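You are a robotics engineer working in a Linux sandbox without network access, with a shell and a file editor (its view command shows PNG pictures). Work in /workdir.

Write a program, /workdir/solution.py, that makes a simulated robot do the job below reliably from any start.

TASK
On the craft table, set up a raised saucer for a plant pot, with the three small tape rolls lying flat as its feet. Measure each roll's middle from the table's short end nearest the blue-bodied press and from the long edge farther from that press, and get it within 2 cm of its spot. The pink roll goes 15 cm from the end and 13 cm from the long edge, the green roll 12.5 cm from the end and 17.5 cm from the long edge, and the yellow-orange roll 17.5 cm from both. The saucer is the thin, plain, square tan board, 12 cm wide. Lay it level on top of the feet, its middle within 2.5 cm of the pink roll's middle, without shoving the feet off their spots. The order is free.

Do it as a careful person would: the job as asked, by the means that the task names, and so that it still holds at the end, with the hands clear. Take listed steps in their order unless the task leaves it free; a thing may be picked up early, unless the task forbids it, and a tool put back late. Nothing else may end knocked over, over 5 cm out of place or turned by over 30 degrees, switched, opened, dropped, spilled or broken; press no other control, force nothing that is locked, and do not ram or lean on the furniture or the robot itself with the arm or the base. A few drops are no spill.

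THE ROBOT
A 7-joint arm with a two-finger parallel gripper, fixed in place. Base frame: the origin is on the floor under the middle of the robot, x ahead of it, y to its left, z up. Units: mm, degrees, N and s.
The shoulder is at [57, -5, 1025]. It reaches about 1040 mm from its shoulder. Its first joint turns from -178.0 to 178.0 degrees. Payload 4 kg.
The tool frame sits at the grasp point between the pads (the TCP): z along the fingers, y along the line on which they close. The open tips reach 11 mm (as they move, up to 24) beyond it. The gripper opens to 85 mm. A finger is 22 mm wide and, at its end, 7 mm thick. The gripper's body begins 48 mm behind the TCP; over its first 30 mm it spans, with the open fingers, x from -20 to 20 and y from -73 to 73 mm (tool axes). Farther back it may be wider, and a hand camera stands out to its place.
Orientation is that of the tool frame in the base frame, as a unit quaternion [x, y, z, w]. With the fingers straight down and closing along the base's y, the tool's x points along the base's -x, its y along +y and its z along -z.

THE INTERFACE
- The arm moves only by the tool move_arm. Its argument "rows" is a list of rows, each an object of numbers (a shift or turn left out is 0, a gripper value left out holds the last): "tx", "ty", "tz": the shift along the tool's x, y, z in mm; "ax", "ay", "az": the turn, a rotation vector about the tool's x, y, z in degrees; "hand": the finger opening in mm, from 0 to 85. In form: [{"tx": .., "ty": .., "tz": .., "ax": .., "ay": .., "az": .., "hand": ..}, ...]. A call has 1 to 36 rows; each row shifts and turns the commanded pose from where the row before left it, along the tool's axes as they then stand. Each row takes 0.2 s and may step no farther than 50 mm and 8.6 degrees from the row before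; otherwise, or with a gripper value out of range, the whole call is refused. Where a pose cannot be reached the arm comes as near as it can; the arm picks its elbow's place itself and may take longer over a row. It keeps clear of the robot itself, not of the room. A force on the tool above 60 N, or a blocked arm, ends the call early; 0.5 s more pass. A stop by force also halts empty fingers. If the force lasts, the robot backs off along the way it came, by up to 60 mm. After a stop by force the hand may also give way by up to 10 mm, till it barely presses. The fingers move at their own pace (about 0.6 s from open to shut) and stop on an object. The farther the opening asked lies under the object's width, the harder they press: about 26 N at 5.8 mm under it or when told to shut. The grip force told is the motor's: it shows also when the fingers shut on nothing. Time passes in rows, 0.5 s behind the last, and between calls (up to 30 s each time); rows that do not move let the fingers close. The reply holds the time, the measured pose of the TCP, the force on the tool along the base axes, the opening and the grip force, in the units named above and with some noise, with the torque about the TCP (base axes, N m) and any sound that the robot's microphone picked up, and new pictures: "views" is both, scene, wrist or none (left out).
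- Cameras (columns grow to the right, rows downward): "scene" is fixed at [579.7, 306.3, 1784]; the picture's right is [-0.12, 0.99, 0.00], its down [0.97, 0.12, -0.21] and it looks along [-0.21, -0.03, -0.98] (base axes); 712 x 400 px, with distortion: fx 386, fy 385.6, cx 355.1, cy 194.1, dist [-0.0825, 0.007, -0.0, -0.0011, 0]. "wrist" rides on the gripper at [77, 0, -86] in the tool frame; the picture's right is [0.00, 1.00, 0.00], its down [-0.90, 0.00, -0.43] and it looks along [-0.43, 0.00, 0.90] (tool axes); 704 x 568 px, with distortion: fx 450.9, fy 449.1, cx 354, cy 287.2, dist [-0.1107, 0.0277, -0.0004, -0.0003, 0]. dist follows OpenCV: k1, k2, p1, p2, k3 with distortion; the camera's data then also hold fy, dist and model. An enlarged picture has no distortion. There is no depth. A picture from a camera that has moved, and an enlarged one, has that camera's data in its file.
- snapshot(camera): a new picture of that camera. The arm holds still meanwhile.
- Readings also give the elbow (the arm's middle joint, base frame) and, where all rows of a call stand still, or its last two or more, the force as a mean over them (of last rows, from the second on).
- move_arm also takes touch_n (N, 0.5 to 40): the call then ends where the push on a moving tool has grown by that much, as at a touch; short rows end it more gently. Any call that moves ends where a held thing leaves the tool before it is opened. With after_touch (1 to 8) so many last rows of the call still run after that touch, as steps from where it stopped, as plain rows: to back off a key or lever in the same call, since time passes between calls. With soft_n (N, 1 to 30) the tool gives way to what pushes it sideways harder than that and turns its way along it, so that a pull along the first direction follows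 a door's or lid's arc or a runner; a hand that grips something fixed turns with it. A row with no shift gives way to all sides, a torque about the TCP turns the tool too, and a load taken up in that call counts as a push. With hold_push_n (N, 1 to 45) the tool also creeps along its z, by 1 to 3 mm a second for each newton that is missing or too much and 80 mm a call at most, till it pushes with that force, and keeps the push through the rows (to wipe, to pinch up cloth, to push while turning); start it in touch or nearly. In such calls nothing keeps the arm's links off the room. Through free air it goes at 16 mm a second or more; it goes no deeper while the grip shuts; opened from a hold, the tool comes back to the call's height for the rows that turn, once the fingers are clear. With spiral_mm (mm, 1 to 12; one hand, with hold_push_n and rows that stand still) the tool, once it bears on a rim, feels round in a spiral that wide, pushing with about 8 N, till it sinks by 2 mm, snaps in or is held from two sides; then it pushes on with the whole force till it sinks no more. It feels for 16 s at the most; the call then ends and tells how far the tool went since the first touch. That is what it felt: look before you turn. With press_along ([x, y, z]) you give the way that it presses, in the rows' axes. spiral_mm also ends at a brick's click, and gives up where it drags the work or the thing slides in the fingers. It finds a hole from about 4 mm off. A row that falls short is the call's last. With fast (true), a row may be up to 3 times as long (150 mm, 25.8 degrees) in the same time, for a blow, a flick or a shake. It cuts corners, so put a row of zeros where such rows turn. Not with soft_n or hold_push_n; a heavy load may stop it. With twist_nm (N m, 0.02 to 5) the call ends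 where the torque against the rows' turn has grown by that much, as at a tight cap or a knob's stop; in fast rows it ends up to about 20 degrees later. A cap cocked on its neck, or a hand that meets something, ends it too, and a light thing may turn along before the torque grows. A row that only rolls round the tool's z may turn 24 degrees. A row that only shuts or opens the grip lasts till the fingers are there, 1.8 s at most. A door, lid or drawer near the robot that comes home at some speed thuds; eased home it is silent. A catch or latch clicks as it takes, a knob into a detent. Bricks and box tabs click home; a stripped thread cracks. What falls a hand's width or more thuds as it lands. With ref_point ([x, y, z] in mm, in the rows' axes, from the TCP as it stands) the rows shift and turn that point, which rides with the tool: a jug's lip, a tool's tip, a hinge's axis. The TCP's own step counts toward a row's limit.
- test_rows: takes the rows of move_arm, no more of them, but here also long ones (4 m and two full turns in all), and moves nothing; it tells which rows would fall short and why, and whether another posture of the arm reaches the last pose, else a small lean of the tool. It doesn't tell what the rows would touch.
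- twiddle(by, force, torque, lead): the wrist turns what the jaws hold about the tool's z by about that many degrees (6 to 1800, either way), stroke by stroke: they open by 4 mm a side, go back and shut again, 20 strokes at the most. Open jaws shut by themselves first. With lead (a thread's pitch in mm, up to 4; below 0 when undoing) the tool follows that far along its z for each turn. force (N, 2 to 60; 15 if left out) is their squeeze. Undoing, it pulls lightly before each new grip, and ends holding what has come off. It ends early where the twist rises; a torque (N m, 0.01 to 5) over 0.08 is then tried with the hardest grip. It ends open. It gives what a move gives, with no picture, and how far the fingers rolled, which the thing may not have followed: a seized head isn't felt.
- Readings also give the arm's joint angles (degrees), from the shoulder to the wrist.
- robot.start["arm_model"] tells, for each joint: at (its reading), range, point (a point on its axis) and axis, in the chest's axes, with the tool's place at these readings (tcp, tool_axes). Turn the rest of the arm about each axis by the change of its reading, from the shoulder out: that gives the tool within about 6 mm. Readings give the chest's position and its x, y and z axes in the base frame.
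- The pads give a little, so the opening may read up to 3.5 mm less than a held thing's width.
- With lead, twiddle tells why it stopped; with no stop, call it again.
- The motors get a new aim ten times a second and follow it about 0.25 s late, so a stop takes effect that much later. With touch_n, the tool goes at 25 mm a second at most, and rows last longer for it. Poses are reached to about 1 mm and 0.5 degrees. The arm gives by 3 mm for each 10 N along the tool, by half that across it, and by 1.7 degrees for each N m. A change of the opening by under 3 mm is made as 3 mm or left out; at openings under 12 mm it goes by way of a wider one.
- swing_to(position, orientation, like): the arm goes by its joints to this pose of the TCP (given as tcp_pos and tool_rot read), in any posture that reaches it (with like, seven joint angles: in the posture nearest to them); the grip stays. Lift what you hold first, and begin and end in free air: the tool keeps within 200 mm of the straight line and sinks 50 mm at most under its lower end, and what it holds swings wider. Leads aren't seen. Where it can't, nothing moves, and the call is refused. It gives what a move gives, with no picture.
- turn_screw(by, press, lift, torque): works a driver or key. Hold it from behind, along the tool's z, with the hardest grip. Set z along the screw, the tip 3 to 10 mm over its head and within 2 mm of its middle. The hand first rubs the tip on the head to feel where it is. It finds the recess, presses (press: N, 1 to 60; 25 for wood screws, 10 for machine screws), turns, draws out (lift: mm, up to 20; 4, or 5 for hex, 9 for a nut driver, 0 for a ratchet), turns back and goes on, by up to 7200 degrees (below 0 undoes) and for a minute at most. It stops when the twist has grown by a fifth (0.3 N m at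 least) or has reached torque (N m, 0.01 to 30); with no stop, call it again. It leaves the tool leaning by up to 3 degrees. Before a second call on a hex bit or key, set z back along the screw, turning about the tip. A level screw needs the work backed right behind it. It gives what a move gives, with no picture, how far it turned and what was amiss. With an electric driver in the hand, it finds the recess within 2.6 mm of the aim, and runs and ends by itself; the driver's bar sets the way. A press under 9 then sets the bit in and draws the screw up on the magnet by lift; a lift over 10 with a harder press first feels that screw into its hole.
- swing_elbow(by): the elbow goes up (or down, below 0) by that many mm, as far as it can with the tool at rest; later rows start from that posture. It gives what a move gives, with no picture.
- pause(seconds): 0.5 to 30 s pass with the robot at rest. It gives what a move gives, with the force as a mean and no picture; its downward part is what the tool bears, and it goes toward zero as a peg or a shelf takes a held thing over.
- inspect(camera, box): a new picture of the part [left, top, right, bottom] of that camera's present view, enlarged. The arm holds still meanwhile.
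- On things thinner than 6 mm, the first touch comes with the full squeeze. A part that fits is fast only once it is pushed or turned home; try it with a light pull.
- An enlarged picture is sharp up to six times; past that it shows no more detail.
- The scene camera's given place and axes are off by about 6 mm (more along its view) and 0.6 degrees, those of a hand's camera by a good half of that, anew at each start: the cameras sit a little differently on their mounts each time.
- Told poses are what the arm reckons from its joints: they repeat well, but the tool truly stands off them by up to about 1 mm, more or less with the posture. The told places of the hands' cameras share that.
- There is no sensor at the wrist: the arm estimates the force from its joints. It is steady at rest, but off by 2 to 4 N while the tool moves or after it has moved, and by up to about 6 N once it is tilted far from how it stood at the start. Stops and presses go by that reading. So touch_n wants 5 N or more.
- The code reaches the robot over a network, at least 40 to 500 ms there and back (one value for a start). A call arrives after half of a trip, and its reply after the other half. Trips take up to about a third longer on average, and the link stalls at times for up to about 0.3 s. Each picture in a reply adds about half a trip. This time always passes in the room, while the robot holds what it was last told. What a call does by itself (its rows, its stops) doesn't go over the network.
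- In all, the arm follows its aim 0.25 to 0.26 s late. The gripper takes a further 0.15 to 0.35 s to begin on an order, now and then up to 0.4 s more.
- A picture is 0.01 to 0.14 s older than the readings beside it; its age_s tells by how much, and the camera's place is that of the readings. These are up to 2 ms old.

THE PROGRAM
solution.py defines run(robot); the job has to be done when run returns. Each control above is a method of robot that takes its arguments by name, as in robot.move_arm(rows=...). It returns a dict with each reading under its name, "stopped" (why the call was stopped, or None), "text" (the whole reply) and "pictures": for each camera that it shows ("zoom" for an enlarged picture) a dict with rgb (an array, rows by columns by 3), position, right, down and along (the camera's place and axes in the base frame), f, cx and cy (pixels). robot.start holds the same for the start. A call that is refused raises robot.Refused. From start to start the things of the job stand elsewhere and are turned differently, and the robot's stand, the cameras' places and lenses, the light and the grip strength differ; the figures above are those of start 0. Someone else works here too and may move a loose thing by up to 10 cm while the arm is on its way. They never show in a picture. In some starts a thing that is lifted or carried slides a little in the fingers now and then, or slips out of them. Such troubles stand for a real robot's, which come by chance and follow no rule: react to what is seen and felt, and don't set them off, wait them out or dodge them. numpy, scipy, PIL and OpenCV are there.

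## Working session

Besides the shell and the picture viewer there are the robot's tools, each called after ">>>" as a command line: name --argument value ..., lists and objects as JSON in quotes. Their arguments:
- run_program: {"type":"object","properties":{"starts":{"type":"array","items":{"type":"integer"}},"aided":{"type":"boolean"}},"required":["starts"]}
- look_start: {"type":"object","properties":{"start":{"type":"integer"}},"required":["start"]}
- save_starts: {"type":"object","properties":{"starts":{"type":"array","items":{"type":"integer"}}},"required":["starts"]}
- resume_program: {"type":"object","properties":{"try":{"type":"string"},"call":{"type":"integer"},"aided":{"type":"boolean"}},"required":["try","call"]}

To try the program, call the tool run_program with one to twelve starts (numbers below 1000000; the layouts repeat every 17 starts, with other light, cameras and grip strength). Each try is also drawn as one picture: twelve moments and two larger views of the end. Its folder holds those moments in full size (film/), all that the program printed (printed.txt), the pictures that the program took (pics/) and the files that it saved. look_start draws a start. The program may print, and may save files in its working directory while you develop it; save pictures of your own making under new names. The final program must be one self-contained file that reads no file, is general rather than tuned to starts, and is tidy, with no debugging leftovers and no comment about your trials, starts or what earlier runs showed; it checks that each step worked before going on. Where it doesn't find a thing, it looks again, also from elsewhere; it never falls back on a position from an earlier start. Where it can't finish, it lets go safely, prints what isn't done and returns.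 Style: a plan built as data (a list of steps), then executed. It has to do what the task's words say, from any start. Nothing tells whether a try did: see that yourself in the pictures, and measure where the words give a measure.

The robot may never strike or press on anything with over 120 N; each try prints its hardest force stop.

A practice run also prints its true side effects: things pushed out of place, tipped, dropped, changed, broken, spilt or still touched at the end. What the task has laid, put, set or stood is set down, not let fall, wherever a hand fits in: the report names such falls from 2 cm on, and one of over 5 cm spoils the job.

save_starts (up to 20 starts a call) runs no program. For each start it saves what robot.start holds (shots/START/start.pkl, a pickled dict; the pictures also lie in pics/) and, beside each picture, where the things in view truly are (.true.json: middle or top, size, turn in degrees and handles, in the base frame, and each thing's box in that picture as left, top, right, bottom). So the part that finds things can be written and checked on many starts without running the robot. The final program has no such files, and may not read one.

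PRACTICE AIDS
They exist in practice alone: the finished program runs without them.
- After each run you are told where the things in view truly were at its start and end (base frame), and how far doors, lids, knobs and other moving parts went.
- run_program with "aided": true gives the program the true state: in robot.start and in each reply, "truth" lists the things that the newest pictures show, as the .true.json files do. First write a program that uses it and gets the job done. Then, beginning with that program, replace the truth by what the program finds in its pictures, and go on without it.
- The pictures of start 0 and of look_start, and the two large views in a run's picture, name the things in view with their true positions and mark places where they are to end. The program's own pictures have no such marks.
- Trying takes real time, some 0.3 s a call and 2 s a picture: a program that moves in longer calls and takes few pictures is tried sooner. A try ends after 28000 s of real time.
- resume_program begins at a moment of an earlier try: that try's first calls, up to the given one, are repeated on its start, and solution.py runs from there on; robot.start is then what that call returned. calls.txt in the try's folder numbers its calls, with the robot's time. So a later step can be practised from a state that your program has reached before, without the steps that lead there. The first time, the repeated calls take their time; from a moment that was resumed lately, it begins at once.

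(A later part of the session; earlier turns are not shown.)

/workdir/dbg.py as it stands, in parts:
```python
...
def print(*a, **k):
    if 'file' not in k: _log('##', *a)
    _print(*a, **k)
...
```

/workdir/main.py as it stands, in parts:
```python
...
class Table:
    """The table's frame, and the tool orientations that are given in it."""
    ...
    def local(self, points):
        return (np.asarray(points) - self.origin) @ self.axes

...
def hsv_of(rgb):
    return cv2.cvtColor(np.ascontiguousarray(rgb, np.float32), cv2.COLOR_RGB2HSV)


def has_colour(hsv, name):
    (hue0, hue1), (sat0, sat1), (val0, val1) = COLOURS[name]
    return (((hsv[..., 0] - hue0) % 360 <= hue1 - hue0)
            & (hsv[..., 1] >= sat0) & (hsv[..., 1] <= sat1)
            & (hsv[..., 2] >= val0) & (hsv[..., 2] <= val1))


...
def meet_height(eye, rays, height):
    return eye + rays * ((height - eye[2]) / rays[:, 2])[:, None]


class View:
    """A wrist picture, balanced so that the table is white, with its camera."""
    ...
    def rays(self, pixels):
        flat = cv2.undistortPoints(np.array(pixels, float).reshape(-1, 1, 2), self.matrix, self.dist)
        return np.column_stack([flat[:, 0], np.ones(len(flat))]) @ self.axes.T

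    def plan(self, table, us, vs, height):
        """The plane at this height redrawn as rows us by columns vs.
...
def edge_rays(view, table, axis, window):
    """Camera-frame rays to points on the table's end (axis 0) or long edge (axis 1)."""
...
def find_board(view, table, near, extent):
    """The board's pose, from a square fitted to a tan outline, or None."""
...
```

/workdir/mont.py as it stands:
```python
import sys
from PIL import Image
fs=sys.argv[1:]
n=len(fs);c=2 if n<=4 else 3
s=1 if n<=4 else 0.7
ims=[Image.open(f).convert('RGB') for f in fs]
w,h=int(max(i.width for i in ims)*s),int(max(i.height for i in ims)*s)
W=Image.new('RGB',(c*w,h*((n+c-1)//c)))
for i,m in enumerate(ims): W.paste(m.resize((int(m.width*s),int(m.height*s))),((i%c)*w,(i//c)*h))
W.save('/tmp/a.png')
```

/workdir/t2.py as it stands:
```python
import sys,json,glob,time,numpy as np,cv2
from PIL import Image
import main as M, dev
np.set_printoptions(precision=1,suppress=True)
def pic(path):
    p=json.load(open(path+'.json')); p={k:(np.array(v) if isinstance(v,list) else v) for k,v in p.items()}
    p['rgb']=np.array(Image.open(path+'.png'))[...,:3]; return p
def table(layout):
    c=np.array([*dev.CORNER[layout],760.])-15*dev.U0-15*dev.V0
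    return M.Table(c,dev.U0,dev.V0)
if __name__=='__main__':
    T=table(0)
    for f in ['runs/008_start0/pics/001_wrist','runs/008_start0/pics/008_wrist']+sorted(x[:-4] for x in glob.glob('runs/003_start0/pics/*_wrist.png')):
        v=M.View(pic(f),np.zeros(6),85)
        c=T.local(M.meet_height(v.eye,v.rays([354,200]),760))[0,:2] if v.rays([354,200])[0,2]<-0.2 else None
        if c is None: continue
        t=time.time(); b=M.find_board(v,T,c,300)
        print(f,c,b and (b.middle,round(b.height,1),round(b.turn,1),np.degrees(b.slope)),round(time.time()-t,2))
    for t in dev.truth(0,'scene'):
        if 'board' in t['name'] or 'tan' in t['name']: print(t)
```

View /tmp/a.png

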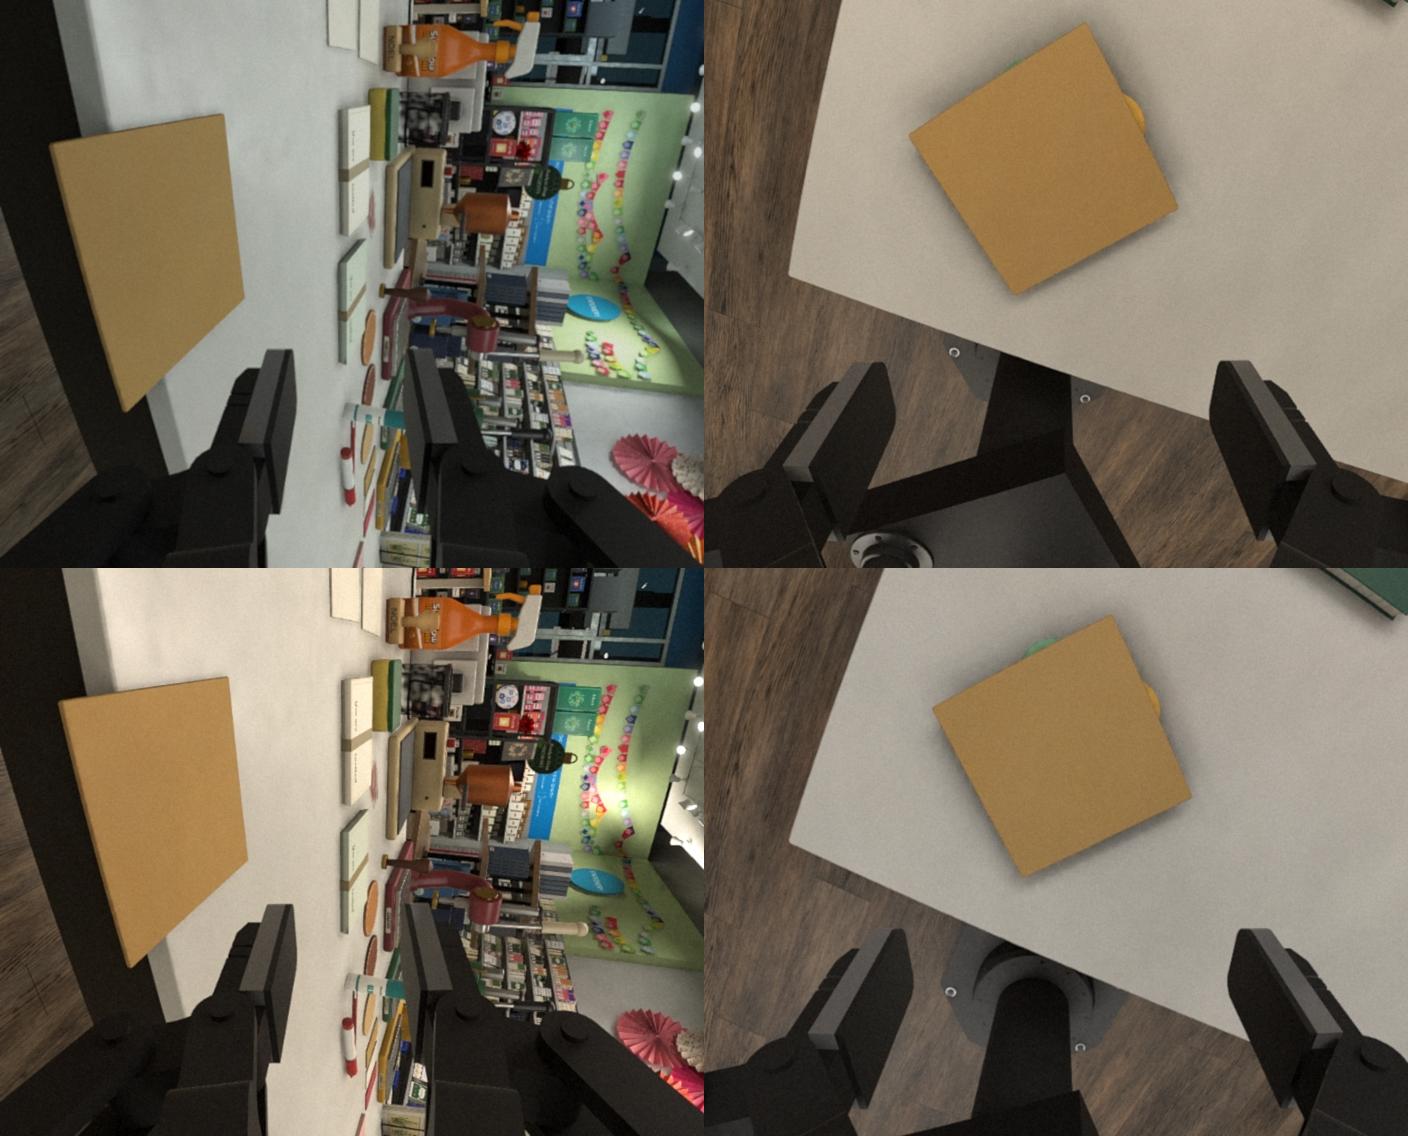

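```bash
cd /workdir && cat > t3.py <<'E'
import sys,re,json,glob,time,os,numpy as np,cv2
from PIL import Image
import main as M
from t2 import pic
np.set_printoptions(precision=1,suppress=True,linewidth=200)
def calib(run):
    l=[x for x in open(run+'/log.txt') if x.startswith('  corner')][-1]
    n=[float(x) for x in re.findall(r'-?\d+\.?\d*',l)]
    a=np.radians(n[3]); v=np.array([np.cos(a),np.sin(a),0])
    return M.Table(n[:3],np.cross(v,M.UP),v),np.array(n[4:7]+list(np.radians(n[7:10])))
def views(run):
    T,m=calib(run)
    for f in sorted(glob.glob(run+'/pics/*_wrist.png')):
        yield f,M.View(pic(f[:-4]),m,85 if abs(pic(f[:-4])['right'][2])<.5 else 30),T
def centre(v,T):
    r=v.rays([354,190] if abs(v.axes[2,0])<.5 else [150,240])
    return T.local(M.meet_height(v.eye,r,760))[0,:2]
if __name__=='__main__':
    for run,k in (('runs/010_start8','120'),('runs/010_start4','139')):
        T,m=calib(run); v=M.View(pic(f'{run}/pics/{k}_wrist'),m,30)
        near=centre(v,T); us,vs=(np.arange(c-200,c+200,.5) for c in near)
        im,clear=v.plan(T,us,vs,3.)
        mask=M.has_colour(M.hsv_of(im),'board')&clear
        Image.fromarray(np.hstack([np.clip(im*200,0,255),np.dstack([mask*255,clear*120,mask*255])]).astype('u1')).save(f'/tmp/{k}.png')
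    a=np.vstack([np.array(Image.open(f'/tmp/{k}.png')) for k in ('120','139')]); Image.fromarray(a).resize((1200,1200)).save('/tmp/a.png')
E
python3 t3.py
```

```text
(no output)
```

View /tmp/a.png

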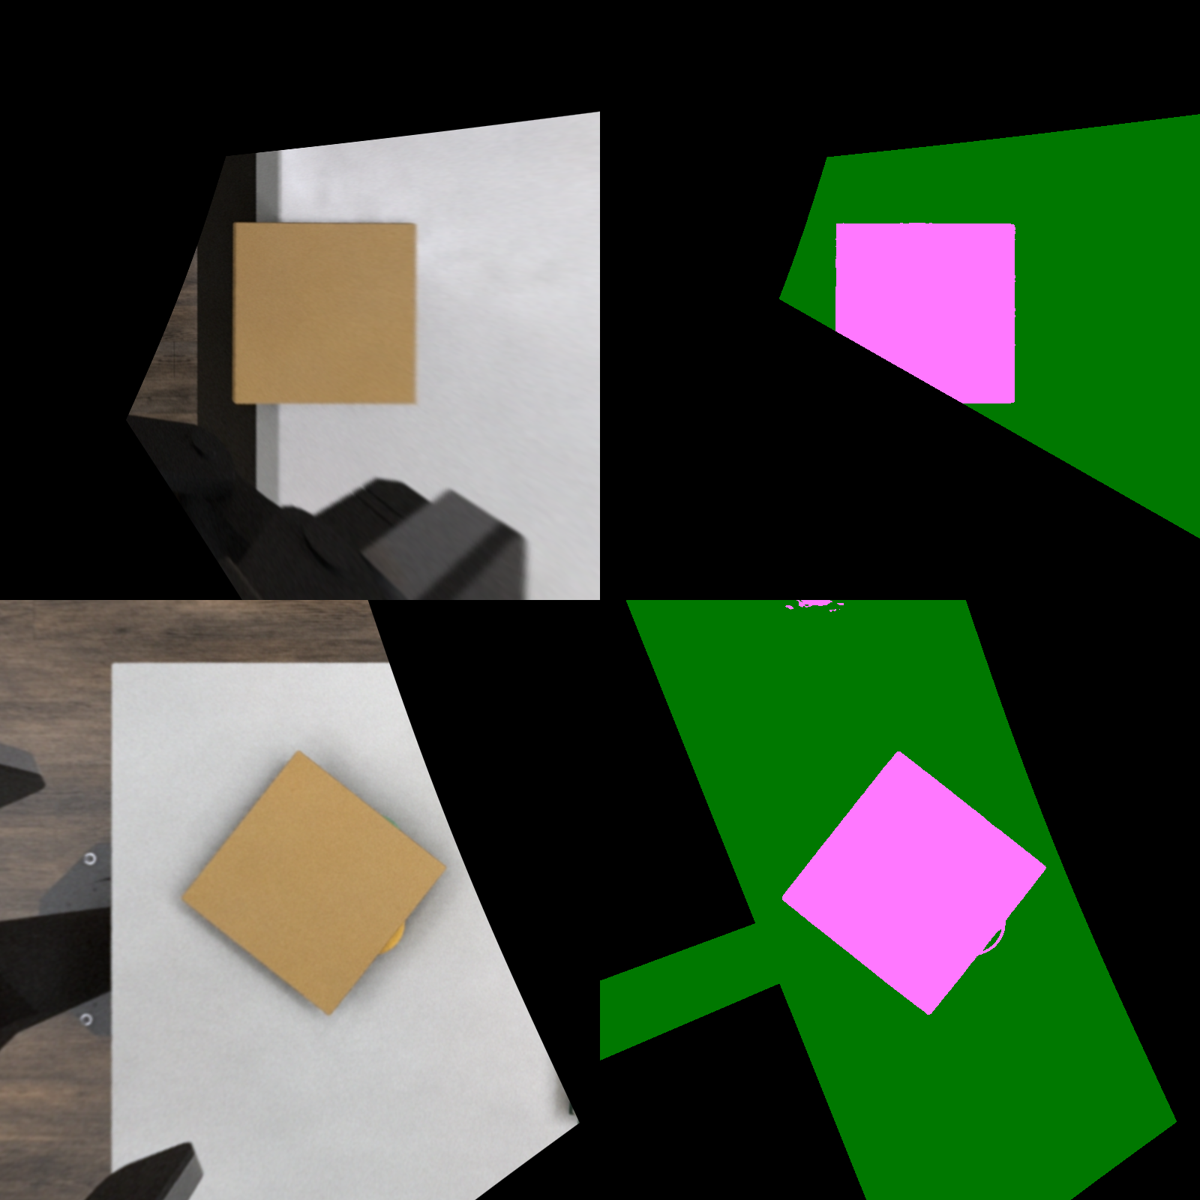

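```bash
cd /workdir && for r in runs/009_start0 runs/010_start*; do echo $r; grep "'board'" $r/log.txt | sed 's/np.float64//g' | head -8; done; python3 - <<'E'
import glob,numpy as np,cv2,main as M
from t3 import *
for run in ['runs/009_start0']+sorted(glob.glob('runs/010_*')):
    T,m=calib(run); f=run+'/pics/027_wrist'
    v=M.View(pic(f),m,85); b=M.find_board(v,T,centre(v,T),210)
    if b is None: print(run,None); continue
    im,_=v.plan(T,*(np.linspace(c-35,c+35,60) for c in b.middle),3.)
    h=M.hsv_of(im).reshape(-1,3)
    print(run,np.percentile(h,[1,50,99],axis=0).T.round(2).tolist())
E
```

```text
runs/009_start0
  look [810.8 114.3] 300.0 {'board': [809.9, 114.6]} ((4.2), (38.6), array([ 0.1, -0.1]))
  look [809.9 114.6] 300.0 {'board': [810.0, 114.7]} ((4.6), (38.6), array([ 0. , -0.3]))
  look [804.1  27. ] 300.0 {'board': [803.1, 39.4]} ((4.4), (4.1), array([0.7, 0.2]))
  look [803.1  39.4] 300.0 {'board': [803.0, 39.1]} ((4.4), (4.1), array([ 0.8, -0. ]))
  look [804.1  27. ] 300.0 {'board': [801.9, 32.0]} ((4.3), (-0.0), array([ 0.8, -0.2]))
  look [801.9  32. ] 300.0 {'board': [801.8, 32.0]} ((4.2), (-0.0), array([ 1.1, -0.2]))
  look [156.8 133.2] 300.0 {'board': [143.6, 143.4]} ((20.4), (-37.4), array([ 0.7, -0.2]))
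runs/010_start1
  look [696.2 174.7] 300.0 {'pink': [566.2, 252.7], 'board': [695.9, 173.9]} ((4.0), (30.6), array([-0.3, -0.1]))
  look [571.2 252.6] 300.0 {'pink': [568.2, 252.6], 'board': [695.9, 174.1]} ((4.7), (30.5), array([-0.1, -0.2]))
  look [695.9 174.1] 300.0 {'board': [695.8, 174.2]} ((4.3), (30.6), array([ 0. , -0.1]))
  look [758.  27.] 300.0 {'board': [759.3, 30.0]} ((4.6), (0.7), array([ 0.4, -0.5]))
  look [759.3  30. ] 300.0 {'board': [759.0, 29.9]} ((4.5), (0.7), array([ 0.4, -0.4]))
  look [157.  133.1] 450.0 {'board': [150.6, 138.0]} ((20.7), (-38.2), array([0.8, 0.1]))
  look [150.6 138. ] 300.0 {'board': [153.1, 140.1]} ((13.4), (-38.2), array([-0., -0.]))
runs/010_start2
  look [808.4 171.7] 300.0 {'board': [807.3, 170.5]} ((1.8), (-11.8), array([0.1, 0. ]))
  look [807.3 170.5] 300.0 {'board': [807.4, 170.4]} ((2.0), (-11.8), array([0.1, 0.1]))
  look [806.6  27. ] 300.0 {'board': [801.6, 33.7]} ((2.0), (-1.1), array([0.4, 0. ]))
  look [801.6  33.7] 300.0 {'board': [801.3, 33.7]} ((1.7), (-1.1), array([ 0.5, -0. ]))
  look [156.8 132.3] 300.0 {'board': [150.0, 136.9]} ((18.3), (-38.2), array([ 0.6, -0.1]))
runs/010_start3
  look [810.8  80.3] 300.0 {'green': [644.8, 183.3], 'board': [811.3, 79.5]} ((-2.2), (31.5), array([-0.3, -0.2]))
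  look [853.8  70.3] 300.0 {'board': [811.1, 79.8]} ((-2.2), (31.6), array([-0.3, -0.2]))
  look [853.8  70.3] 450.0 {'pink': [549.8, 118.3], 'board': [811.6, 80.4]} ((-3.9), (31.6), array([-0.2,  0. ]))
  look [811.6  80.4] 300.0 {'board': [811.3, 79.6]} ((-2.5), (31.5), array([-0.3, -0.2]))
  look [754.5  27. ] 300.0 {'board': [755.6, 28.0]} ((-2.3), (0.8), array([ 0.1, -0.4]))
  look [755.6  28. ] 300.0 {'board': [755.7, 28.1]} ((-2.5), (0.8), array([ 0.5, -0.1]))
  look [157.3 132.7] 300.0 {'board': [148.8, 140.9]} ((13.7), (-37.5), array([ 0.1, -0.1]))
runs/010_start4
  look [708.6 209.5] 300.0 {'board': [708.5, 208.4]} ((2.7), (3.0), array([-0.1, -0. ]))
  look [708.5 208.4] 300.0 {'board': [707.8, 208.6]} ((2.3), (3.1), array([-0.2, -0.1]))
  look [705.9  27. ] 300.0 {'board': [619.4, 9.6]} ((1.7), (-0.5), array([ 0.1, -0. ]))
  look [619.4   9.6] 300.0 {'board': [619.2, 9.8]} ((2.6), (-0.4), array([ 0.6, -0.1]))
  look [619.2   9.8] 300.0 {'board': [619.7, 9.7]} ((2.3), (-0.3), array([0.3, 0.1]))
  look [705.9  27. ] 300.0 {'board': [702.4, 29.2]} ((2.1), (0.1), array([0.6, 0.1]))
  look [702.4  29.2] 300.0 {'board': [702.9, 29.0]} ((2.4), (0.2), array([ 0.7, -0.2]))
  look [156.7 132.4] 450.0 {'board': [148.2, 139.2]} ((19.5), (-38.3), array([ 0.1, -0.1]))
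runs/010_start5
  look [886.  101.7] 300.0 {'pink': [721.0, 217.7], 'board': [886.3, 101.6]} ((4.6), (-25.4), array([0. , 0.1]))
  look [930.   97.7] 300.0 {'board': [886.0, 101.5]} ((4.1), (-25.4), array([0. , 0.1]))
  look [930.   97.7] 450.0 {'pink': [637.0, 204.7], 'board': [886.0, 101.8]} ((2.1), (-25.4), array([0. , 0.3]))
  look [886.  101.8] 300.0 {'board': [886.2, 101.5]} ((3.7), (-25.4), array([-0. ,  0.1]))
  look [806.8  27. ] 300.0 {'board': [808.3, 27.4]} ((4.2), (0.0), array([ 0.4, -0.4]))
  look [808.3  27.4] 300.0 {'board': [808.3, 27.8]} ((4.2), (0.0), array([ 0.4, -0.4]))
  look [156.9 131.8] 300.0 {'board': [149.2, 138.9]} ((20.5), (-37.3), array([ 0.2, -0. ]))
runs/010_start6
  look [689.3 150.3] 300.0 {'green': [479.3, 21.3], 'pink': [592.3, 73.3], 'board': [689.5, 148.8]} ((0.2), (-4.4), array([ 0. , -0.1]))
  look [689.5 148.8] 300.0 {'board': [689.8, 148.4]} ((-0.3), (-4.4), array([ 0.1, -0.2]))
  look [755.1  27. ] 300.0 {'board': [754.1, 27.8]} ((0.3), (-0.5), array([0.8, 0.2]))
  look [754.1  27.8] 300.0 {'board': [754.0, 28.2]} ((0.2), (-0.5), array([0.5, 0.1]))
  look [157.1 133.1] 300.0 {'board': [149.6, 138.3]} ((16.6), (-38.3), array([-0.2,  0. ]))
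runs/010_start7
  look [785.  135.1] 300.0 {'green': [592.0, 179.1], 'board': [784.8, 134.7]} ((0.6), (-35.4), array([ 0.1, -0.1]))
  look [784.8 134.7] 300.0 {'board': [784.7, 134.8]} ((0.4), (-35.3), array([0.2, 0.2]))
  look [806.5  27. ] 300.0 {'board': [805.8, 29.7]} ((0.7), (-0.1), array([ 0.7, -0.1]))
  look [805.8  29.7] 300.0 {'board': [806.5, 29.5]} ((-0.1), (-0.0), array([ 0.6, -0. ]))
  look [156.7 132.4] 300.0 {'board': [148.1, 138.5]} ((16.5), (-37.9), array([0.5, 0.2]))
runs/010_start8
  look [690.2 242.6] 300.0 {'board': [689.2, 241.5]} ((4.2), (1.3), array([0.1, 0.2]))
  look [689.2 241.5] 300.0 {'board': [689.2, 241.7]} ((4.5), (1.3), array([0. , 0.2]))
  look [707.7  27. ] 300.0 {'board': [694.7, 41.7]} ((5.1), (-0.4), array([0.8, 0. ]))
  look [694.7  41.7] 300.0 {'board': [694.4, 41.1]} ((4.9), (-0.3), array([ 1.3, -0.3]))
  look [707.7  27. ] 300.0 {'board': [705.1, 28.6]} ((5.1), (-0.3), array([ 1.2, -0.1]))
  look [705.1  28.6] 300.0 {'board': [705.1, 28.7]} ((5.0), (-0.3), array([ 1. , -0.2]))
  look [705.1  28.7] 300.0 {'board': [705.1, 28.5]} ((4.8), (-0.2), array([ 1.2, -0. ]))
  look [705.1  28.5] 300.0 {'board': [705.2, 28.7]} ((5.0), (-0.4), array([ 1. , -0.1]))Traceback (most recent call last):
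  File "<stdin>", line 5, in <module>
  File "/workdir/t2.py", line 6, in pic
    p=json.load(open(path+'.json')); p={k:(np.array(v) if isinstance(v,list) else v) for k,v in p.items()}
                ~~~~^^^^^^^^^^^^^^
FileNotFoundError: [Errno 2] No such file or directory: 'runs/009_start0/pics/027_wrist.json'
```

```bash
cd /workdir && grep -A32 -m1 "## slide" runs/010_start4/log.txt | sed 's/np.float64//g' | cut -c1-170; grep -A12 -m1 "## slide" runs/010_start8/log.txt | sed 's/np.float64//g'| cut -c1-170; python3 mont.py runs/010_start4/pics/{083,085,095,097}_wrist.png; grep -B8 -A30 "left the tool" runs/010_start5/log.txt | sed 's/np.float64//g'| cut -c1-170
```

```text
## slide the board over the edge
  mv t 98.2 [664.7 143.7 192.7] w 85.2 F [-0.6 -0.2  0.1] [35, 32, 38, 91, -29, 46, 24] n=13 err=2.7  
  look [708.5 208.4] 300.0 {'board': [707.8, 208.6]} ((2.3), (3.1), array([-0.2, -0.1]))
  mv t 100.7 [706.4 230.2  91.2] w 60.4 F [-0.6 -2.4  2.2] [22, 63, 33, 43, -30, 80, 12] n=4 err=0.5  
  mv t 102.4 [707.5 230.1  30.9] w 60.4 F [-1.6 -0.6  1.6] [23, 67, 34, 46, -32, 74, 14] n=4 err=1.2  
  mv t 105.2 [707.1 230.6  22.1] w 60.4 F [-1.  -1.3  2.4] [23, 67, 34, 46, -32, 74, 14] n=13 err=10.7 ['touch_n'] stopped in row 11: the force on the tool changed by as 
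  mv t 110.0 [706.4  50.7  21.3] w 60.8 F [1.3 0.8 8. ] [19, 50, 31, 88, -31, 50, 33] n=21 err=1.9 ['hold_push_n'] 
  mv t 111.7 [706.1  49.   31.6] w 60.4 F [-1.2 -1.3  2.3] [20, 49, 32, 88, -30, 52, 32] n=2 err=5.0  
  mv t 112.5 [706.5  50.4  36.4] w 60.4 F [-2.  -1.7  1.8] [20, 48, 31, 88, -30, 52, 32] n=1 err=0.3  
  mv t 113.8 [706.6  50.7 110.4] w 60.4 F [-0.8 -2.   0.5] [21, 42, 34, 84, -26, 61, 28] n=4 err=0.5  
  mv t 115.2 [689.8   8.4 204.7] w 85.2 F [-0.6 -1.5  2.4] [26, 30, 41, 89, -22, 66, 19] n=3 err=0.9  
  look [705.9  27. ] 300.0 {'board': [619.4, 9.6]} ((1.7), (-0.5), array([ 0.1, -0. ]))
  mv t 116.4 [611.4   0.  206.3] w 85.2 F [ 0.7 -0.3  0.9] [35, 24, 40, 97, -16, 65, 16] n=2 err=1.3  
  look [619.4   9.6] 300.0 {'board': [619.2, 9.8]} ((2.6), (-0.4), array([ 0.6, -0.1]))
## slide the board over the edge
  mv t 117.5 [613.4  -0.7 204.8] w 85.2 F [-0.7  0.3  0.9] [34, 24, 40, 97, -17, 65, 17] n=1 err=1.6  
  look [619.2   9.8] 300.0 {'board': [619.7, 9.7]} ((2.3), (-0.3), array([0.3, 0.1]))
  mv t 119.7 [618.1  32.7  92.5] w 60.4 F [-0.3 -0.7  1. ] [30, 36, 34, 100, -26, 52, 23] n=3 err=2.2  
  mv t 121.9 [620.3  31.6  31.8] w 60.4 F [-1.5 -3.6  1.5] [28, 42, 31, 103, -31, 43, 28] n=4 err=0.6  
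  mv t 124.2 [621.2  31.   22.3] w 60.4 F [-1.7 -2.8  2.9] [28, 44, 30, 103, -31, 42, 28] n=13 err=11.0 ['touch_n'] stopped in row 9: the force on the tool changed by as 
  mv t 126.8 [704.7  50.2  22. ] w 60.8 F [-3.1  0.2  8.4] [19, 49, 30, 89, -30, 50, 30] n=10 err=1.7 ['hold_push_n'] 
  mv t 127.7 [705.4  49.7  32.6] w 60.4 F [ 0.9 -1.8 -0.4] [19, 48, 30, 88, -29, 51, 30] n=2 err=4.5  
  mv t 128.5 [705.2  49.9  37.3] w 60.4 F [ 0.8 -0.9 -0.6] [19, 48, 30, 88, -29, 51, 30] n=1 err=0.6  
  mv t 129.9 [704.6  49.7 110.3] w 60.4 F [-1.4 -2.   0.7] [21, 42, 32, 85, -24, 60, 26] n=4 err=0.7  
  mv t 131.2 [689.8   9.8 205. ] w 85.2 F [-0.6 -1.3  1.6] [25, 30, 40, 89, -21, 66, 18] n=3 err=0.6  
  look [705.9  27. ] 300.0 {'board': [702.4, 29.2]} ((2.1), (0.1), array([0.6, 0.1]))
## lay the board on the feet
  mv t 134.9 [163.2 132.4 204.8] w 85.2 F [ 0.2 -2.5  0.7] [76, 26, 15, 88, -8, 61, 8] n=14 err=2.6  
  look [150. 160.] 300.0 {'green': [124.0, 176.0], 'yellow': [173.0, 176.0], 'pink': [150.0, 130.0]} 
  mv t 138.7 [687.   10.5 203. ] w 85.2 F [-1.3  0.2  0.7] [26, 30, 40, 89, -21, 66, 19] n=14 err=2.4  
  look [702.4  29.2] 300.0 {'board': [702.9, 29.0]} ((2.4), (0.2), array([ 0.7, -0.2]))
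  swing t 145.4 [703.2 -78.5 122.4] w 85.2 F [-2.3  1.9 -1.6] [-52, 53, -1, 122, -82, 75, -95]  
  mv t 147.0 [703.1 -78.5 122.4] w 30.4 F [-2.3  2.  -1.5] [-52, 53, -1, 122, -82, 75, -95] n=2 err=0.1  
## slide the board over the edge
  mv t 116.2 [645.8 170.  186.8] w 85.3 F [ 1.  -0.2  0.1] [38, 33, 39, 91, -32, 46, 26] n=13 err=1.8  
  look [689.2 241.5] 300.0 {'board': [689.2, 241.7]} ((4.5), (1.3), array([0. , 0.2]))
  mv t 118.8 [688.4 263.4  93.7] w 60.5 F [ 0.8 -0.3  0.3] [24, 66, 35, 34, -32, 85, 10] n=4 err=0.4  
  mv t 120.8 [689.  263.6  33.2] w 60.5 F [ 0.3 -0.5 -0.8] [24, 69, 34, 38, -32, 78, 12] n=4 err=0.6  
  mv t 123.9 [689.3 263.8  22. ] w 60.5 F [-0.4 -1.8  0.6] [24, 70, 33, 39, -32, 77, 12] n=13 err=8.3 ['touch_n'] stopped in row 12: the force on the tool changed by as m
  mv t 130.2 [708.3  51.1  21.6] w 61.2 F [2.3 0.8 6.8] [19, 50, 30, 89, -30, 50, 36] n=24 err=2.2 ['hold_push_n'] 
  mv t 131.3 [707.8  49.   30.3] w 59.8 F [ 0.5 -0.7 -2.2] [19, 49, 30, 88, -30, 51, 36] n=2 err=6.6  
  mv t 132.3 [707.9  50.7  38. ] w 59.8 F [-0.1 -0.9 -0.7] [19, 48, 30, 88, -29, 51, 35] n=1 err=1.5  
  mv t 133.7 [707.9  50.9 109.6] w 59.8 F [ 0.7 -0.5 -0.8] [20, 42, 32, 85, -25, 60, 32] n=3 err=0.4  
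  mv t 135.2 [690.2  10.8 204.8] w 84.7 F [-0.1 -0.8 -1.3] [26, 30, 41, 89, -22, 65, 19] n=3 err=0.7  
  look [707.7  27. ] 300.0 {'board': [694.7, 41.7]} ((5.1), (-0.4), array([0.8, 0. ]))
## slide the board over the edge
## set the pink foot
  mv t 95.2 [684.2 140.5 190.6] w 84.9 F [ 0.2 -0.6  0.9] [-131, -36, -130, 91, -42, 49, 36] n=13 err=3.1  
  look [721.  217.7] 300.0 {'yellow': [930.0, 97.7], 'pink': [724.0, 215.7]} 
  mv t 98.2 [725.1 215.9  80.8] w 60.0 F [-0.3  0.   0.3] [-149, -64, -140, 46, -36, 80, 42] n=5 err=1.2  
  mv t 99.3 [724.  215.9  46.3] w 60.0 F [-1.5  0.6  1.5] [-149, -66, -140, 47, -37, 77, 43] n=2 err=0.4  
  mv t 101.3 [723.6 213.8  24.1] w 60.0 F [-0.4  0.3  1.4] [-149, -67, -140, 49, -38, 74, 44] n=5 err=0.9 ['touch_n'] 
  mv t 102.8 [723.9 213.8  24.3] w 42.0 F [-0.4  0.3  1.6] [-149, -67, -140, 49, -38, 74, 44] n=2 err=0.3  
  mv t 103.9 [723.7 214.   47.1] w 42.0 F [-2.5  0.1  1.2] [-149, -65, -141, 48, -36, 75, 43] n=1 err=1.3  
  mv t 106.1 [575.1 192.8  45.8] w 27.9 F [0.2 1.5 1.4] [-131, -57, -139, 70, -37, 66, 38] n=11 err=96.0  stopped in row 7: the held thing left the tool; the commanded po
  mv t 107.8 [575.1 192.7  45.6] w 51.9 F [-0.4  2.5  1.2] [-131, -57, -139, 70, -37, 66, 38] n=2 err=0.2  
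##   setback: stopped in row 7: the held thing left the tool; the commanded pose is now the measured one
  mv t 109.1 [575.3 192.9 110.5] w 51.9 F [-0.3  1.2  1. ] [-130, -53, -136, 66, -35, 73, 37] n=3 err=0.6  
## set the yellow foot
  mv t 112.3 [863.7  33.  184.7] w 84.9 F [-1.4  0.7 -0.6] [-150, -38, -127, 91, -48, 49, 40] n=9 err=1.7  
  look [930.   97.7] 300.0 {'board': [886.0, 101.5]} ((4.1), (-25.4), array([0. , 0.1]))
  mv t 115.0 [814.6 -21.1 311.1] w 84.9 F [-0.3  0.3 -0.2] [-132, -18, -112, 100, -35, 46, 33] n=4 err=2.0  
  look [930.   97.7] 450.0 {'pink': [637.0, 204.7], 'board': [886.0, 101.8]} ((2.1), (-25.4), array([0. , 0.3]))
  mv t 118.2 [445.1  77.6 344.3] w 84.9 F [1.5 0.2 1.4] [-93, -17, -119, 86, -20, 72, 20] n=10 err=1.3  
  look [446.8 150. ] 450.0 {'yellow': [170.8, 177.0], 'pink': [639.8, 204.0]} 
  mv t 121.7 [201.7 113.3 195. ] w 84.9 F [-0.3  0.1  1.2] [-88, -31, -142, 91, -28, 49, 26] n=8 err=1.8  
  look [170.8 177. ] 300.0 {'green': [122.8, 177.0], 'yellow': [172.8, 176.0]} 
## set the pink foot
  mv t 125.7 [615.5 139.4 194.5] w 84.9 F [0.6 0.4 0.9] [-126, -34, -132, 90, -36, 54, 31] n=11 err=2.5  
  look [639.8 204. ] 300.0 {'pink': [639.8, 204.0]} 
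  mv t 128.4 [641.7 204.3  81.1] w 60.0 F [-2.7  1.   0.7] [-140, -58, -141, 60, -34, 72, 39] n=4 err=1.9  
  mv t 129.5 [639.6 203.2  45.4] w 60.0 F [0.  0.2 2.1] [-139, -60, -142, 62, -35, 69, 40] n=2 err=1.0  
  mv t 131.5 [639.4 203.1  25.2] w 60.0 F [-1.6  1.1  3. ] [-139, -62, -142, 63, -36, 67, 41] n=5 err=1.2 ['touch_n'] 
  mv t 133.0 [639.4 203.1  25.2] w 41.1 F [-1.6  1.3  3. ] [-139, -62, -142, 63, -36, 67, 41] n=2 err=0.0  
  mv t 133.9 [639.7 201.9  45.8] w 41.1 F [-0.5  0.3  1.7] [-140, -60, -143, 62, -34, 68, 40] n=1 err=0.1  
  mv t 139.2 [211.3  58.3  45.7] w 41.1 F [-1.5 -0.4  1.1] [-86, -48, -140, 92, -37, 54, 5] n=19 err=2.2  
  mv t 140.9 [150.1 129.7  46.1] w 41.1 F [-0.6 -0.2  0.1] [-89, -57, -140, 71, -36, 65, -4] n=4 err=0.3  
  mv t 142.8 [150.2 130.   25.5] w 41.1 F [-0.7 -0.4  2.8] [-89, -59, -140, 71, -38, 63, -3] n=6 err=0.6 ['touch_n'] 
  mv t 144.3 [150.2 130.   25.4] w 51.9 F [-0.6 -0.2  2.2] [-89, -59, -140, 71, -38, 63, -3] n=2 err=0.1  
  mv t 146.6 [149.1 130.2 108.9] w 51.9 F [-1.5  0.2  0.6] [-89, -53, -138, 67, -34, 72, -6] n=4 err=1.5  
  mv t 148.7 [178.9  78.2 197.4] w 84.9 F [-0.2  1.   0.7] [-88, -29, -150, 91, -20, 52, 19] n=5 err=0.5  
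  look [150.2 130. ] 300.0 {'green': [124.2, 177.0], 'yellow': [174.2, 176.0], 'pink': [150.2, 130.0]} 
## slide the board over the edge
  mv t 153.9 [830.   43.1 190.2] w 84.9 F [0.2 0.8 0.3] [-150, -35, -132, 90, -40, 50, 34] n=17 err=2.4  
  look [886.  101.8] 300.0 {'board': [886.2, 101.5]} ((3.7), (-25.4), array([-0. ,  0.1]))
  mv t 156.7 [896.7 120.5  93.6] w 60.0 F [-1.6  0.2  0.2] [-167, -66, -138, 38, -38, 85, 17] n=4 err=1.6  
  mv t 158.5 [895.2 122.1  32. ] w 60.0 F [-0.6  1.   2.7] [-167, -69, -140, 42, -38, 78, 18] n=4 err=1.2  
```

View /tmp/a.png

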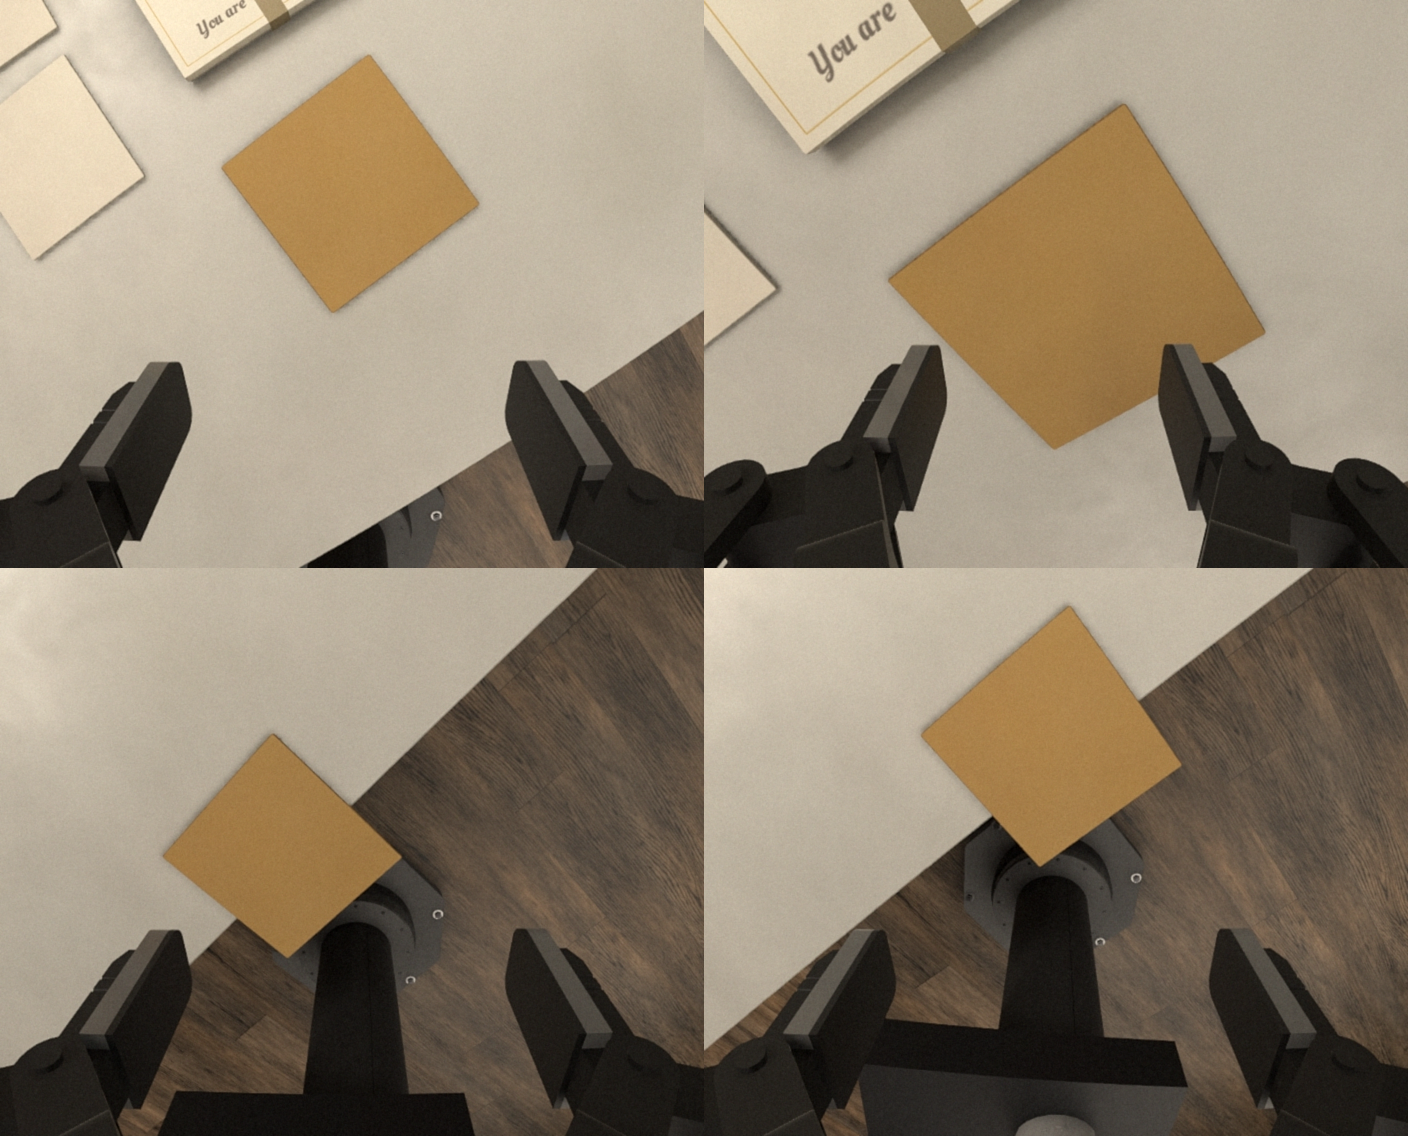

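```bash
cd /workdir && head -12 runs/010_start5/log.txt | cut -c1-150; cat > t4.py <<'E'
from t3 import *
from scipy.optimize import least_squares
import t2
for run in ['runs/009_start0']+sorted(glob.glob('runs/010_*')):
    n=int(run.split('start')[1])
    T,m=calib(run); fs=sorted(glob.glob(run+'/pics/*_wrist.png'))
    V=[M.View(pic(f[:-4]),m,85) for f in fs[3:8]]
    TT=t2.table(n%17)
    print(run,'corner err',TT.local(T.origin),'mount',m[:3],np.degrees(m[3:]))
    for v in V:
        o=[]
        for ax in (0,1):
            r=M.edge_rays(v,T,ax,15)
            if len(r)<3: o.append('   -'); continue
            p=T.local(M.meet_height(v.eye,r@v.axes.T,T.origin[2]))
            k=np.polyfit(p[:,1-ax],p[:,ax],1)
            o.append(f'n={len(r)} {p[:,1-ax].min():.0f}..{p[:,1-ax].max():.0f} mean {p[:,ax].mean():.2f} slope {np.degrees(k[0]):.2f} sd {np.std(p[:,ax]-np.polyval(k,p[:,1-ax])):.2f}')
        print('   eye',T.local(v.eye),o)
E
python3 t4.py
```

```text
## measure the table
  swing t 9.5 [ 45.5 162.5 378.5] w 85.2 F [ 0.2 -0.6 -1.3] [9, 4, -36, 115, 24, 5, -22]  
  mv t 10.4 [ 45.3 162.5 378.8] w 85.2 F [ 0.3 -0.2 -1.1] [9, 4, -36, 115, 24, 5, -22] n=1 err=0.3  
  mv t 14.7 [345.    3.8 376.9] w 85.2 F [-0.7 -0.6  1.9] [-51, 27, -74, 82, 15, 68, 26] n=9 err=2.1  
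  mv t 18.4 [-155.2    2.9  378.1] w 85.2 F [-0.6  2.3 -0.1] [-65, -4, -141, 94, 12, 62, -34] n=13 err=0.8  
  corner [ 27.7 589.  750. ] 45.03 [-0.  0. -0.] [0.03, 0.0, -0.01]
  mv t 22.9 [151.7  37.6 157.8] w 85.2 F [-1.3  0.8 -0.2] [-87, -38, -151, 82, -19, 65, 44] n=9 err=3.1  
  mv t 25.5 [108.7  27.8 156.6] w 85.2 F [0.  0.6 2. ] [-76, -43, -136, 79, -30, 70, -13] n=8 err=0.6  
  mv t 28.5 [ 28.8  97.  155.7] w 85.2 F [-0.9 -0.1  0.4] [-80, -60, -126, 48, -44, 88, -98] n=10 err=1.4  
  corner [ 20.9 587.8 759.5] 45.04 [-1.4  4.6 -5.2] [-0.11, -0.46, 0.02]
  mv t 32.8 [179.1  83.7 196.8] w 85.2 F [-0.6  0.8  0.5] [-89, -28, -150, 91, -22, 51, 21] n=14 err=0.5  
  look [150. 138.] 300.0 {'yellow': [280.0, 133.0]} 
runs/009_start0 corner err [ 0.4  1.4 -0.2] mount [ 0.7  3.9 -5.3] [ 0.5 -0.1  0.2]
   eye [747.2  33.8 486.2] ['   -', 'n=53 615..875 mean -0.07 slope 0.05 sd 0.13']
   eye [247.3  38.6 486.1] ['n=69 25..365 mean 0.06 slope 0.04 sd 0.23', 'n=53 115..375 mean -0.08 slope -0.00 sd 0.15']
   eye [ 82.5  79.7 239.9] ['   -', 'n=65 25..345 mean -0.02 slope 0.04 sd 0.19']
   eye [109.9 107.  240.8] ['n=25 25..145 mean 0.10 slope 0.01 sd 0.13', 'n=60 25..320 mean 0.01 slope -0.06 sd 0.32']
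   eye [102.5 111.8 241. ] ['n=56 25..300 mean -0.13 slope -0.05 sd 0.30', 'n=27 25..155 mean -0.06 slope 0.00 sd 0.15']
runs/010_start1 corner err [-0.8 -0.8 -0.5] mount [-4.1  1.7  1.9] [-0.   0.1  0. ]
   eye [693.5  34.8 478.9] ['   -', 'n=52 570..825 mean 0.03 slope 0.01 sd 0.09']
   eye [194.1  37.5 477.5] ['n=66 25..350 mean -0.03 slope 0.06 sd 0.22', 'n=52 70..325 mean 0.01 slope -0.02 sd 0.18']
   eye [ 81.7  73.  232.9] ['   -', 'n=65 25..345 mean 0.09 slope 0.04 sd 0.18']
   eye [104.7 102.3 234.2] ['n=23 25..135 mean 0.00 slope -0.04 sd 0.15', 'n=57 25..305 mean 0.00 slope -0.01 sd 0.21']
   eye [ 98.4 113.7 232.9] ['n=55 25..295 mean -0.05 slope -0.01 sd 0.30', 'n=26 25..150 mean 0.03 slope 0.12 sd 0.26']
runs/010_start2 corner err [-0.2  0.1  0.7] mount [-2.6  3.3 -3.1] [ 0.4 -0.  -0.3]
   eye [748.4  33.4 484. ] ['   -', 'n=53 615..875 mean -0.10 slope -0.00 sd 0.07']
   eye [247.6  35.5 482.8] ['n=68 25..360 mean 0.04 slope -0.01 sd 0.25', 'n=52 120..375 mean -0.12 slope -0.08 sd 0.08']
   eye [ 82.3  74.  236.6] ['   -', 'n=66 25..350 mean -0.09 slope 0.00 sd 0.14']
   eye [108.4 102.2 239.1] ['n=23 25..135 mean 0.09 slope -0.02 sd 0.16', 'n=59 25..315 mean -0.04 slope 0.01 sd 0.18']
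   eye [100.8 110.4 237.8] ['n=55 25..295 mean -0.00 slope 0.04 sd 0.26', 'n=27 25..155 mean -0.06 slope 0.00 sd 0.26']
runs/010_start3 corner err [ 2.9  2.1 -0.6] mount [-0.2 -2.6  3.7] [-0.1  0.2 -0. ]
   eye [695.1  39.1 478.3] ['   -', 'n=47 570..820 mean -0.05 slope -0.05 sd 0.23']
   eye [192.6  39.8 476.6] ['n=66 25..350 mean 0.02 slope 0.09 sd 0.25', 'n=52 70..325 mean 0.01 slope -0.02 sd 0.10']
   eye [ 73.1  76.1 230.2] ['   -', 'n=62 25..330 mean 0.03 slope 0.02 sd 0.16']
   eye [102.6 102.5 230. ] ['n=23 25..135 mean -0.03 slope -0.00 sd 0.15', 'n=56 25..300 mean -0.10 slope 0.06 sd 0.55']
   eye [ 97.7 109.1 230.1] ['n=53 25..285 mean 0.06 slope 0.08 sd 0.26', 'n=26 25..150 mean 0.09 slope 0.06 sd 0.15']
runs/010_start4 corner err [50.  -0.1 -0.5] mount [1.6 1.  3.8] [ 0.1 -0.   0.3]
   eye [651.3  30.3 476.6] ['   -', 'n=51 525..775 mean 0.03 slope -0.07 sd 0.10']
   eye [150.7  36.6 475.6] ['n=66 25..350 mean 0.09 slope 0.04 sd 0.25', 'n=52 25..280 mean -0.01 slope -0.02 sd 0.13']
   eye [ 80.5  76.5 231.8] ['   -', 'n=64 25..340 mean 0.06 slope 0.01 sd 0.21']
   eye [107.2  99.2 231.7] ['n=23 25..135 mean 0.05 slope 0.04 sd 0.09', 'n=57 25..305 mean 0.01 slope 0.04 sd 0.21']
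   eye [ 95.6 104.9 231.9] ['n=53 25..285 mean 0.07 slope -0.02 sd 0.19', 'n=25 25..145 mean -0.01 slope 0.00 sd 0.18']
runs/010_start5 corner err [-0.6  0.6 -0.6] mount [-1.4  4.6 -5.2] [-0.1 -0.5  0. ]
   eye [746.4  34.8 484.7] ['   -', 'n=53 610..870 mean -0.02 slope 0.02 sd 0.08']
   eye [246.7  35.  485.8] ['n=67 25..355 mean -0.03 slope 0.14 sd 0.22', 'n=52 115..370 mean 0.04 slope -0.03 sd 0.10']
   eye [ 89.8  81.  242.3] ['   -', 'n=69 25..365 mean -0.05 slope 0.01 sd 0.16']
   eye [111.6 109.2 241.2] ['n=25 25..145 mean -0.02 slope 0.08 sd 0.11', 'n=59 25..315 mean 0.03 slope 0.03 sd 0.33']
   eye [105.6 118.3 241. ] ['n=57 25..305 mean -0.11 slope -0.01 sd 0.27', 'n=28 25..160 mean 0.04 slope 0.03 sd 0.11']
runs/010_start6 corner err [ 2.9  1.1 -0.2] mount [-0.   0.7  6.6] [0.3 0.1 0.1]
   eye [696.1  29.8 474.4] ['   -', 'n=51 575..825 mean -0.02 slope 0.03 sd 0.08']
   eye [196.8  31.8 475.5] ['n=65 25..345 mean 0.04 slope 0.06 sd 0.30', 'n=52 70..325 mean -0.02 slope -0.05 sd 0.10']
   eye [ 78.8  74.8 227.9] ['   -', 'n=63 25..335 mean 0.07 slope 0.01 sd 0.17']
   eye [104.8  98.6 229.2] ['n=23 25..135 mean -0.06 slope 0.03 sd 0.11', 'n=56 25..300 mean -0.02 slope 0.05 sd 0.18']
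   eye [ 92.9 106.4 228.3] ['n=52 25..280 mean 0.01 slope 0.02 sd 0.30', 'n=25 25..145 mean -0.04 slope -0.06 sd 0.20']
runs/010_start7 corner err [-0.1  0.9  0.1] mount [-2.5  2.1  3.2] [0.1 0.3 0.3]
   eye [744.4  30.8 476.3] ['   -', 'n=51 620..870 mean 0.01 slope 0.03 sd 0.10']
   eye [243.5  30.4 476. ] ['n=65 25..345 mean 0.00 slope 0.02 sd 0.27', 'n=51 120..370 mean -0.04 slope -0.02 sd 0.12']
   eye [ 77.9  73.2 232.2] ['   -', 'n=64 25..340 mean 0.04 slope 0.04 sd 0.17']
   eye [101.3 101.7 232.6] ['n=23 25..135 mean 0.04 slope -0.11 sd 0.10', 'n=56 25..300 mean 0.02 slope 0.06 sd 0.24']
   eye [ 91.8 111.3 231.6] ['n=53 25..285 mean 0.01 slope 0.15 sd 0.28', 'n=24 25..140 mean 0.08 slope 0.15 sd 0.39']
runs/010_start8 corner err [-1.3 -0.5 -0.5] mount [ 1.3 -1.9  4.2] [-0.1  0.1  0.1]
   eye [645.5  40.8 475.6] ['   -', 'n=52 520..775 mean -0.17 slope 0.01 sd 0.13']
   eye [145.6  39.5 478.5] ['n=66 25..350 mean 0.09 slope 0.02 sd 0.20', 'n=51 25..275 mean -0.14 slope 0.04 sd 0.11']
   eye [ 77.9  76.3 230.4] ['   -', 'n=63 25..335 mean -0.04 slope -0.04 sd 0.25']
   eye [104.3 101.7 229.5] ['n=23 25..135 mean 0.02 slope 0.03 sd 0.17', 'n=57 25..305 mean -0.13 slope 0.03 sd 0.21']
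   eye [ 94.6 107.4 229.8] ['n=53 25..285 mean -0.03 slope -0.02 sd 0.28', 'n=25 25..145 mean -0.08 slope -0.19 sd 0.20']
```

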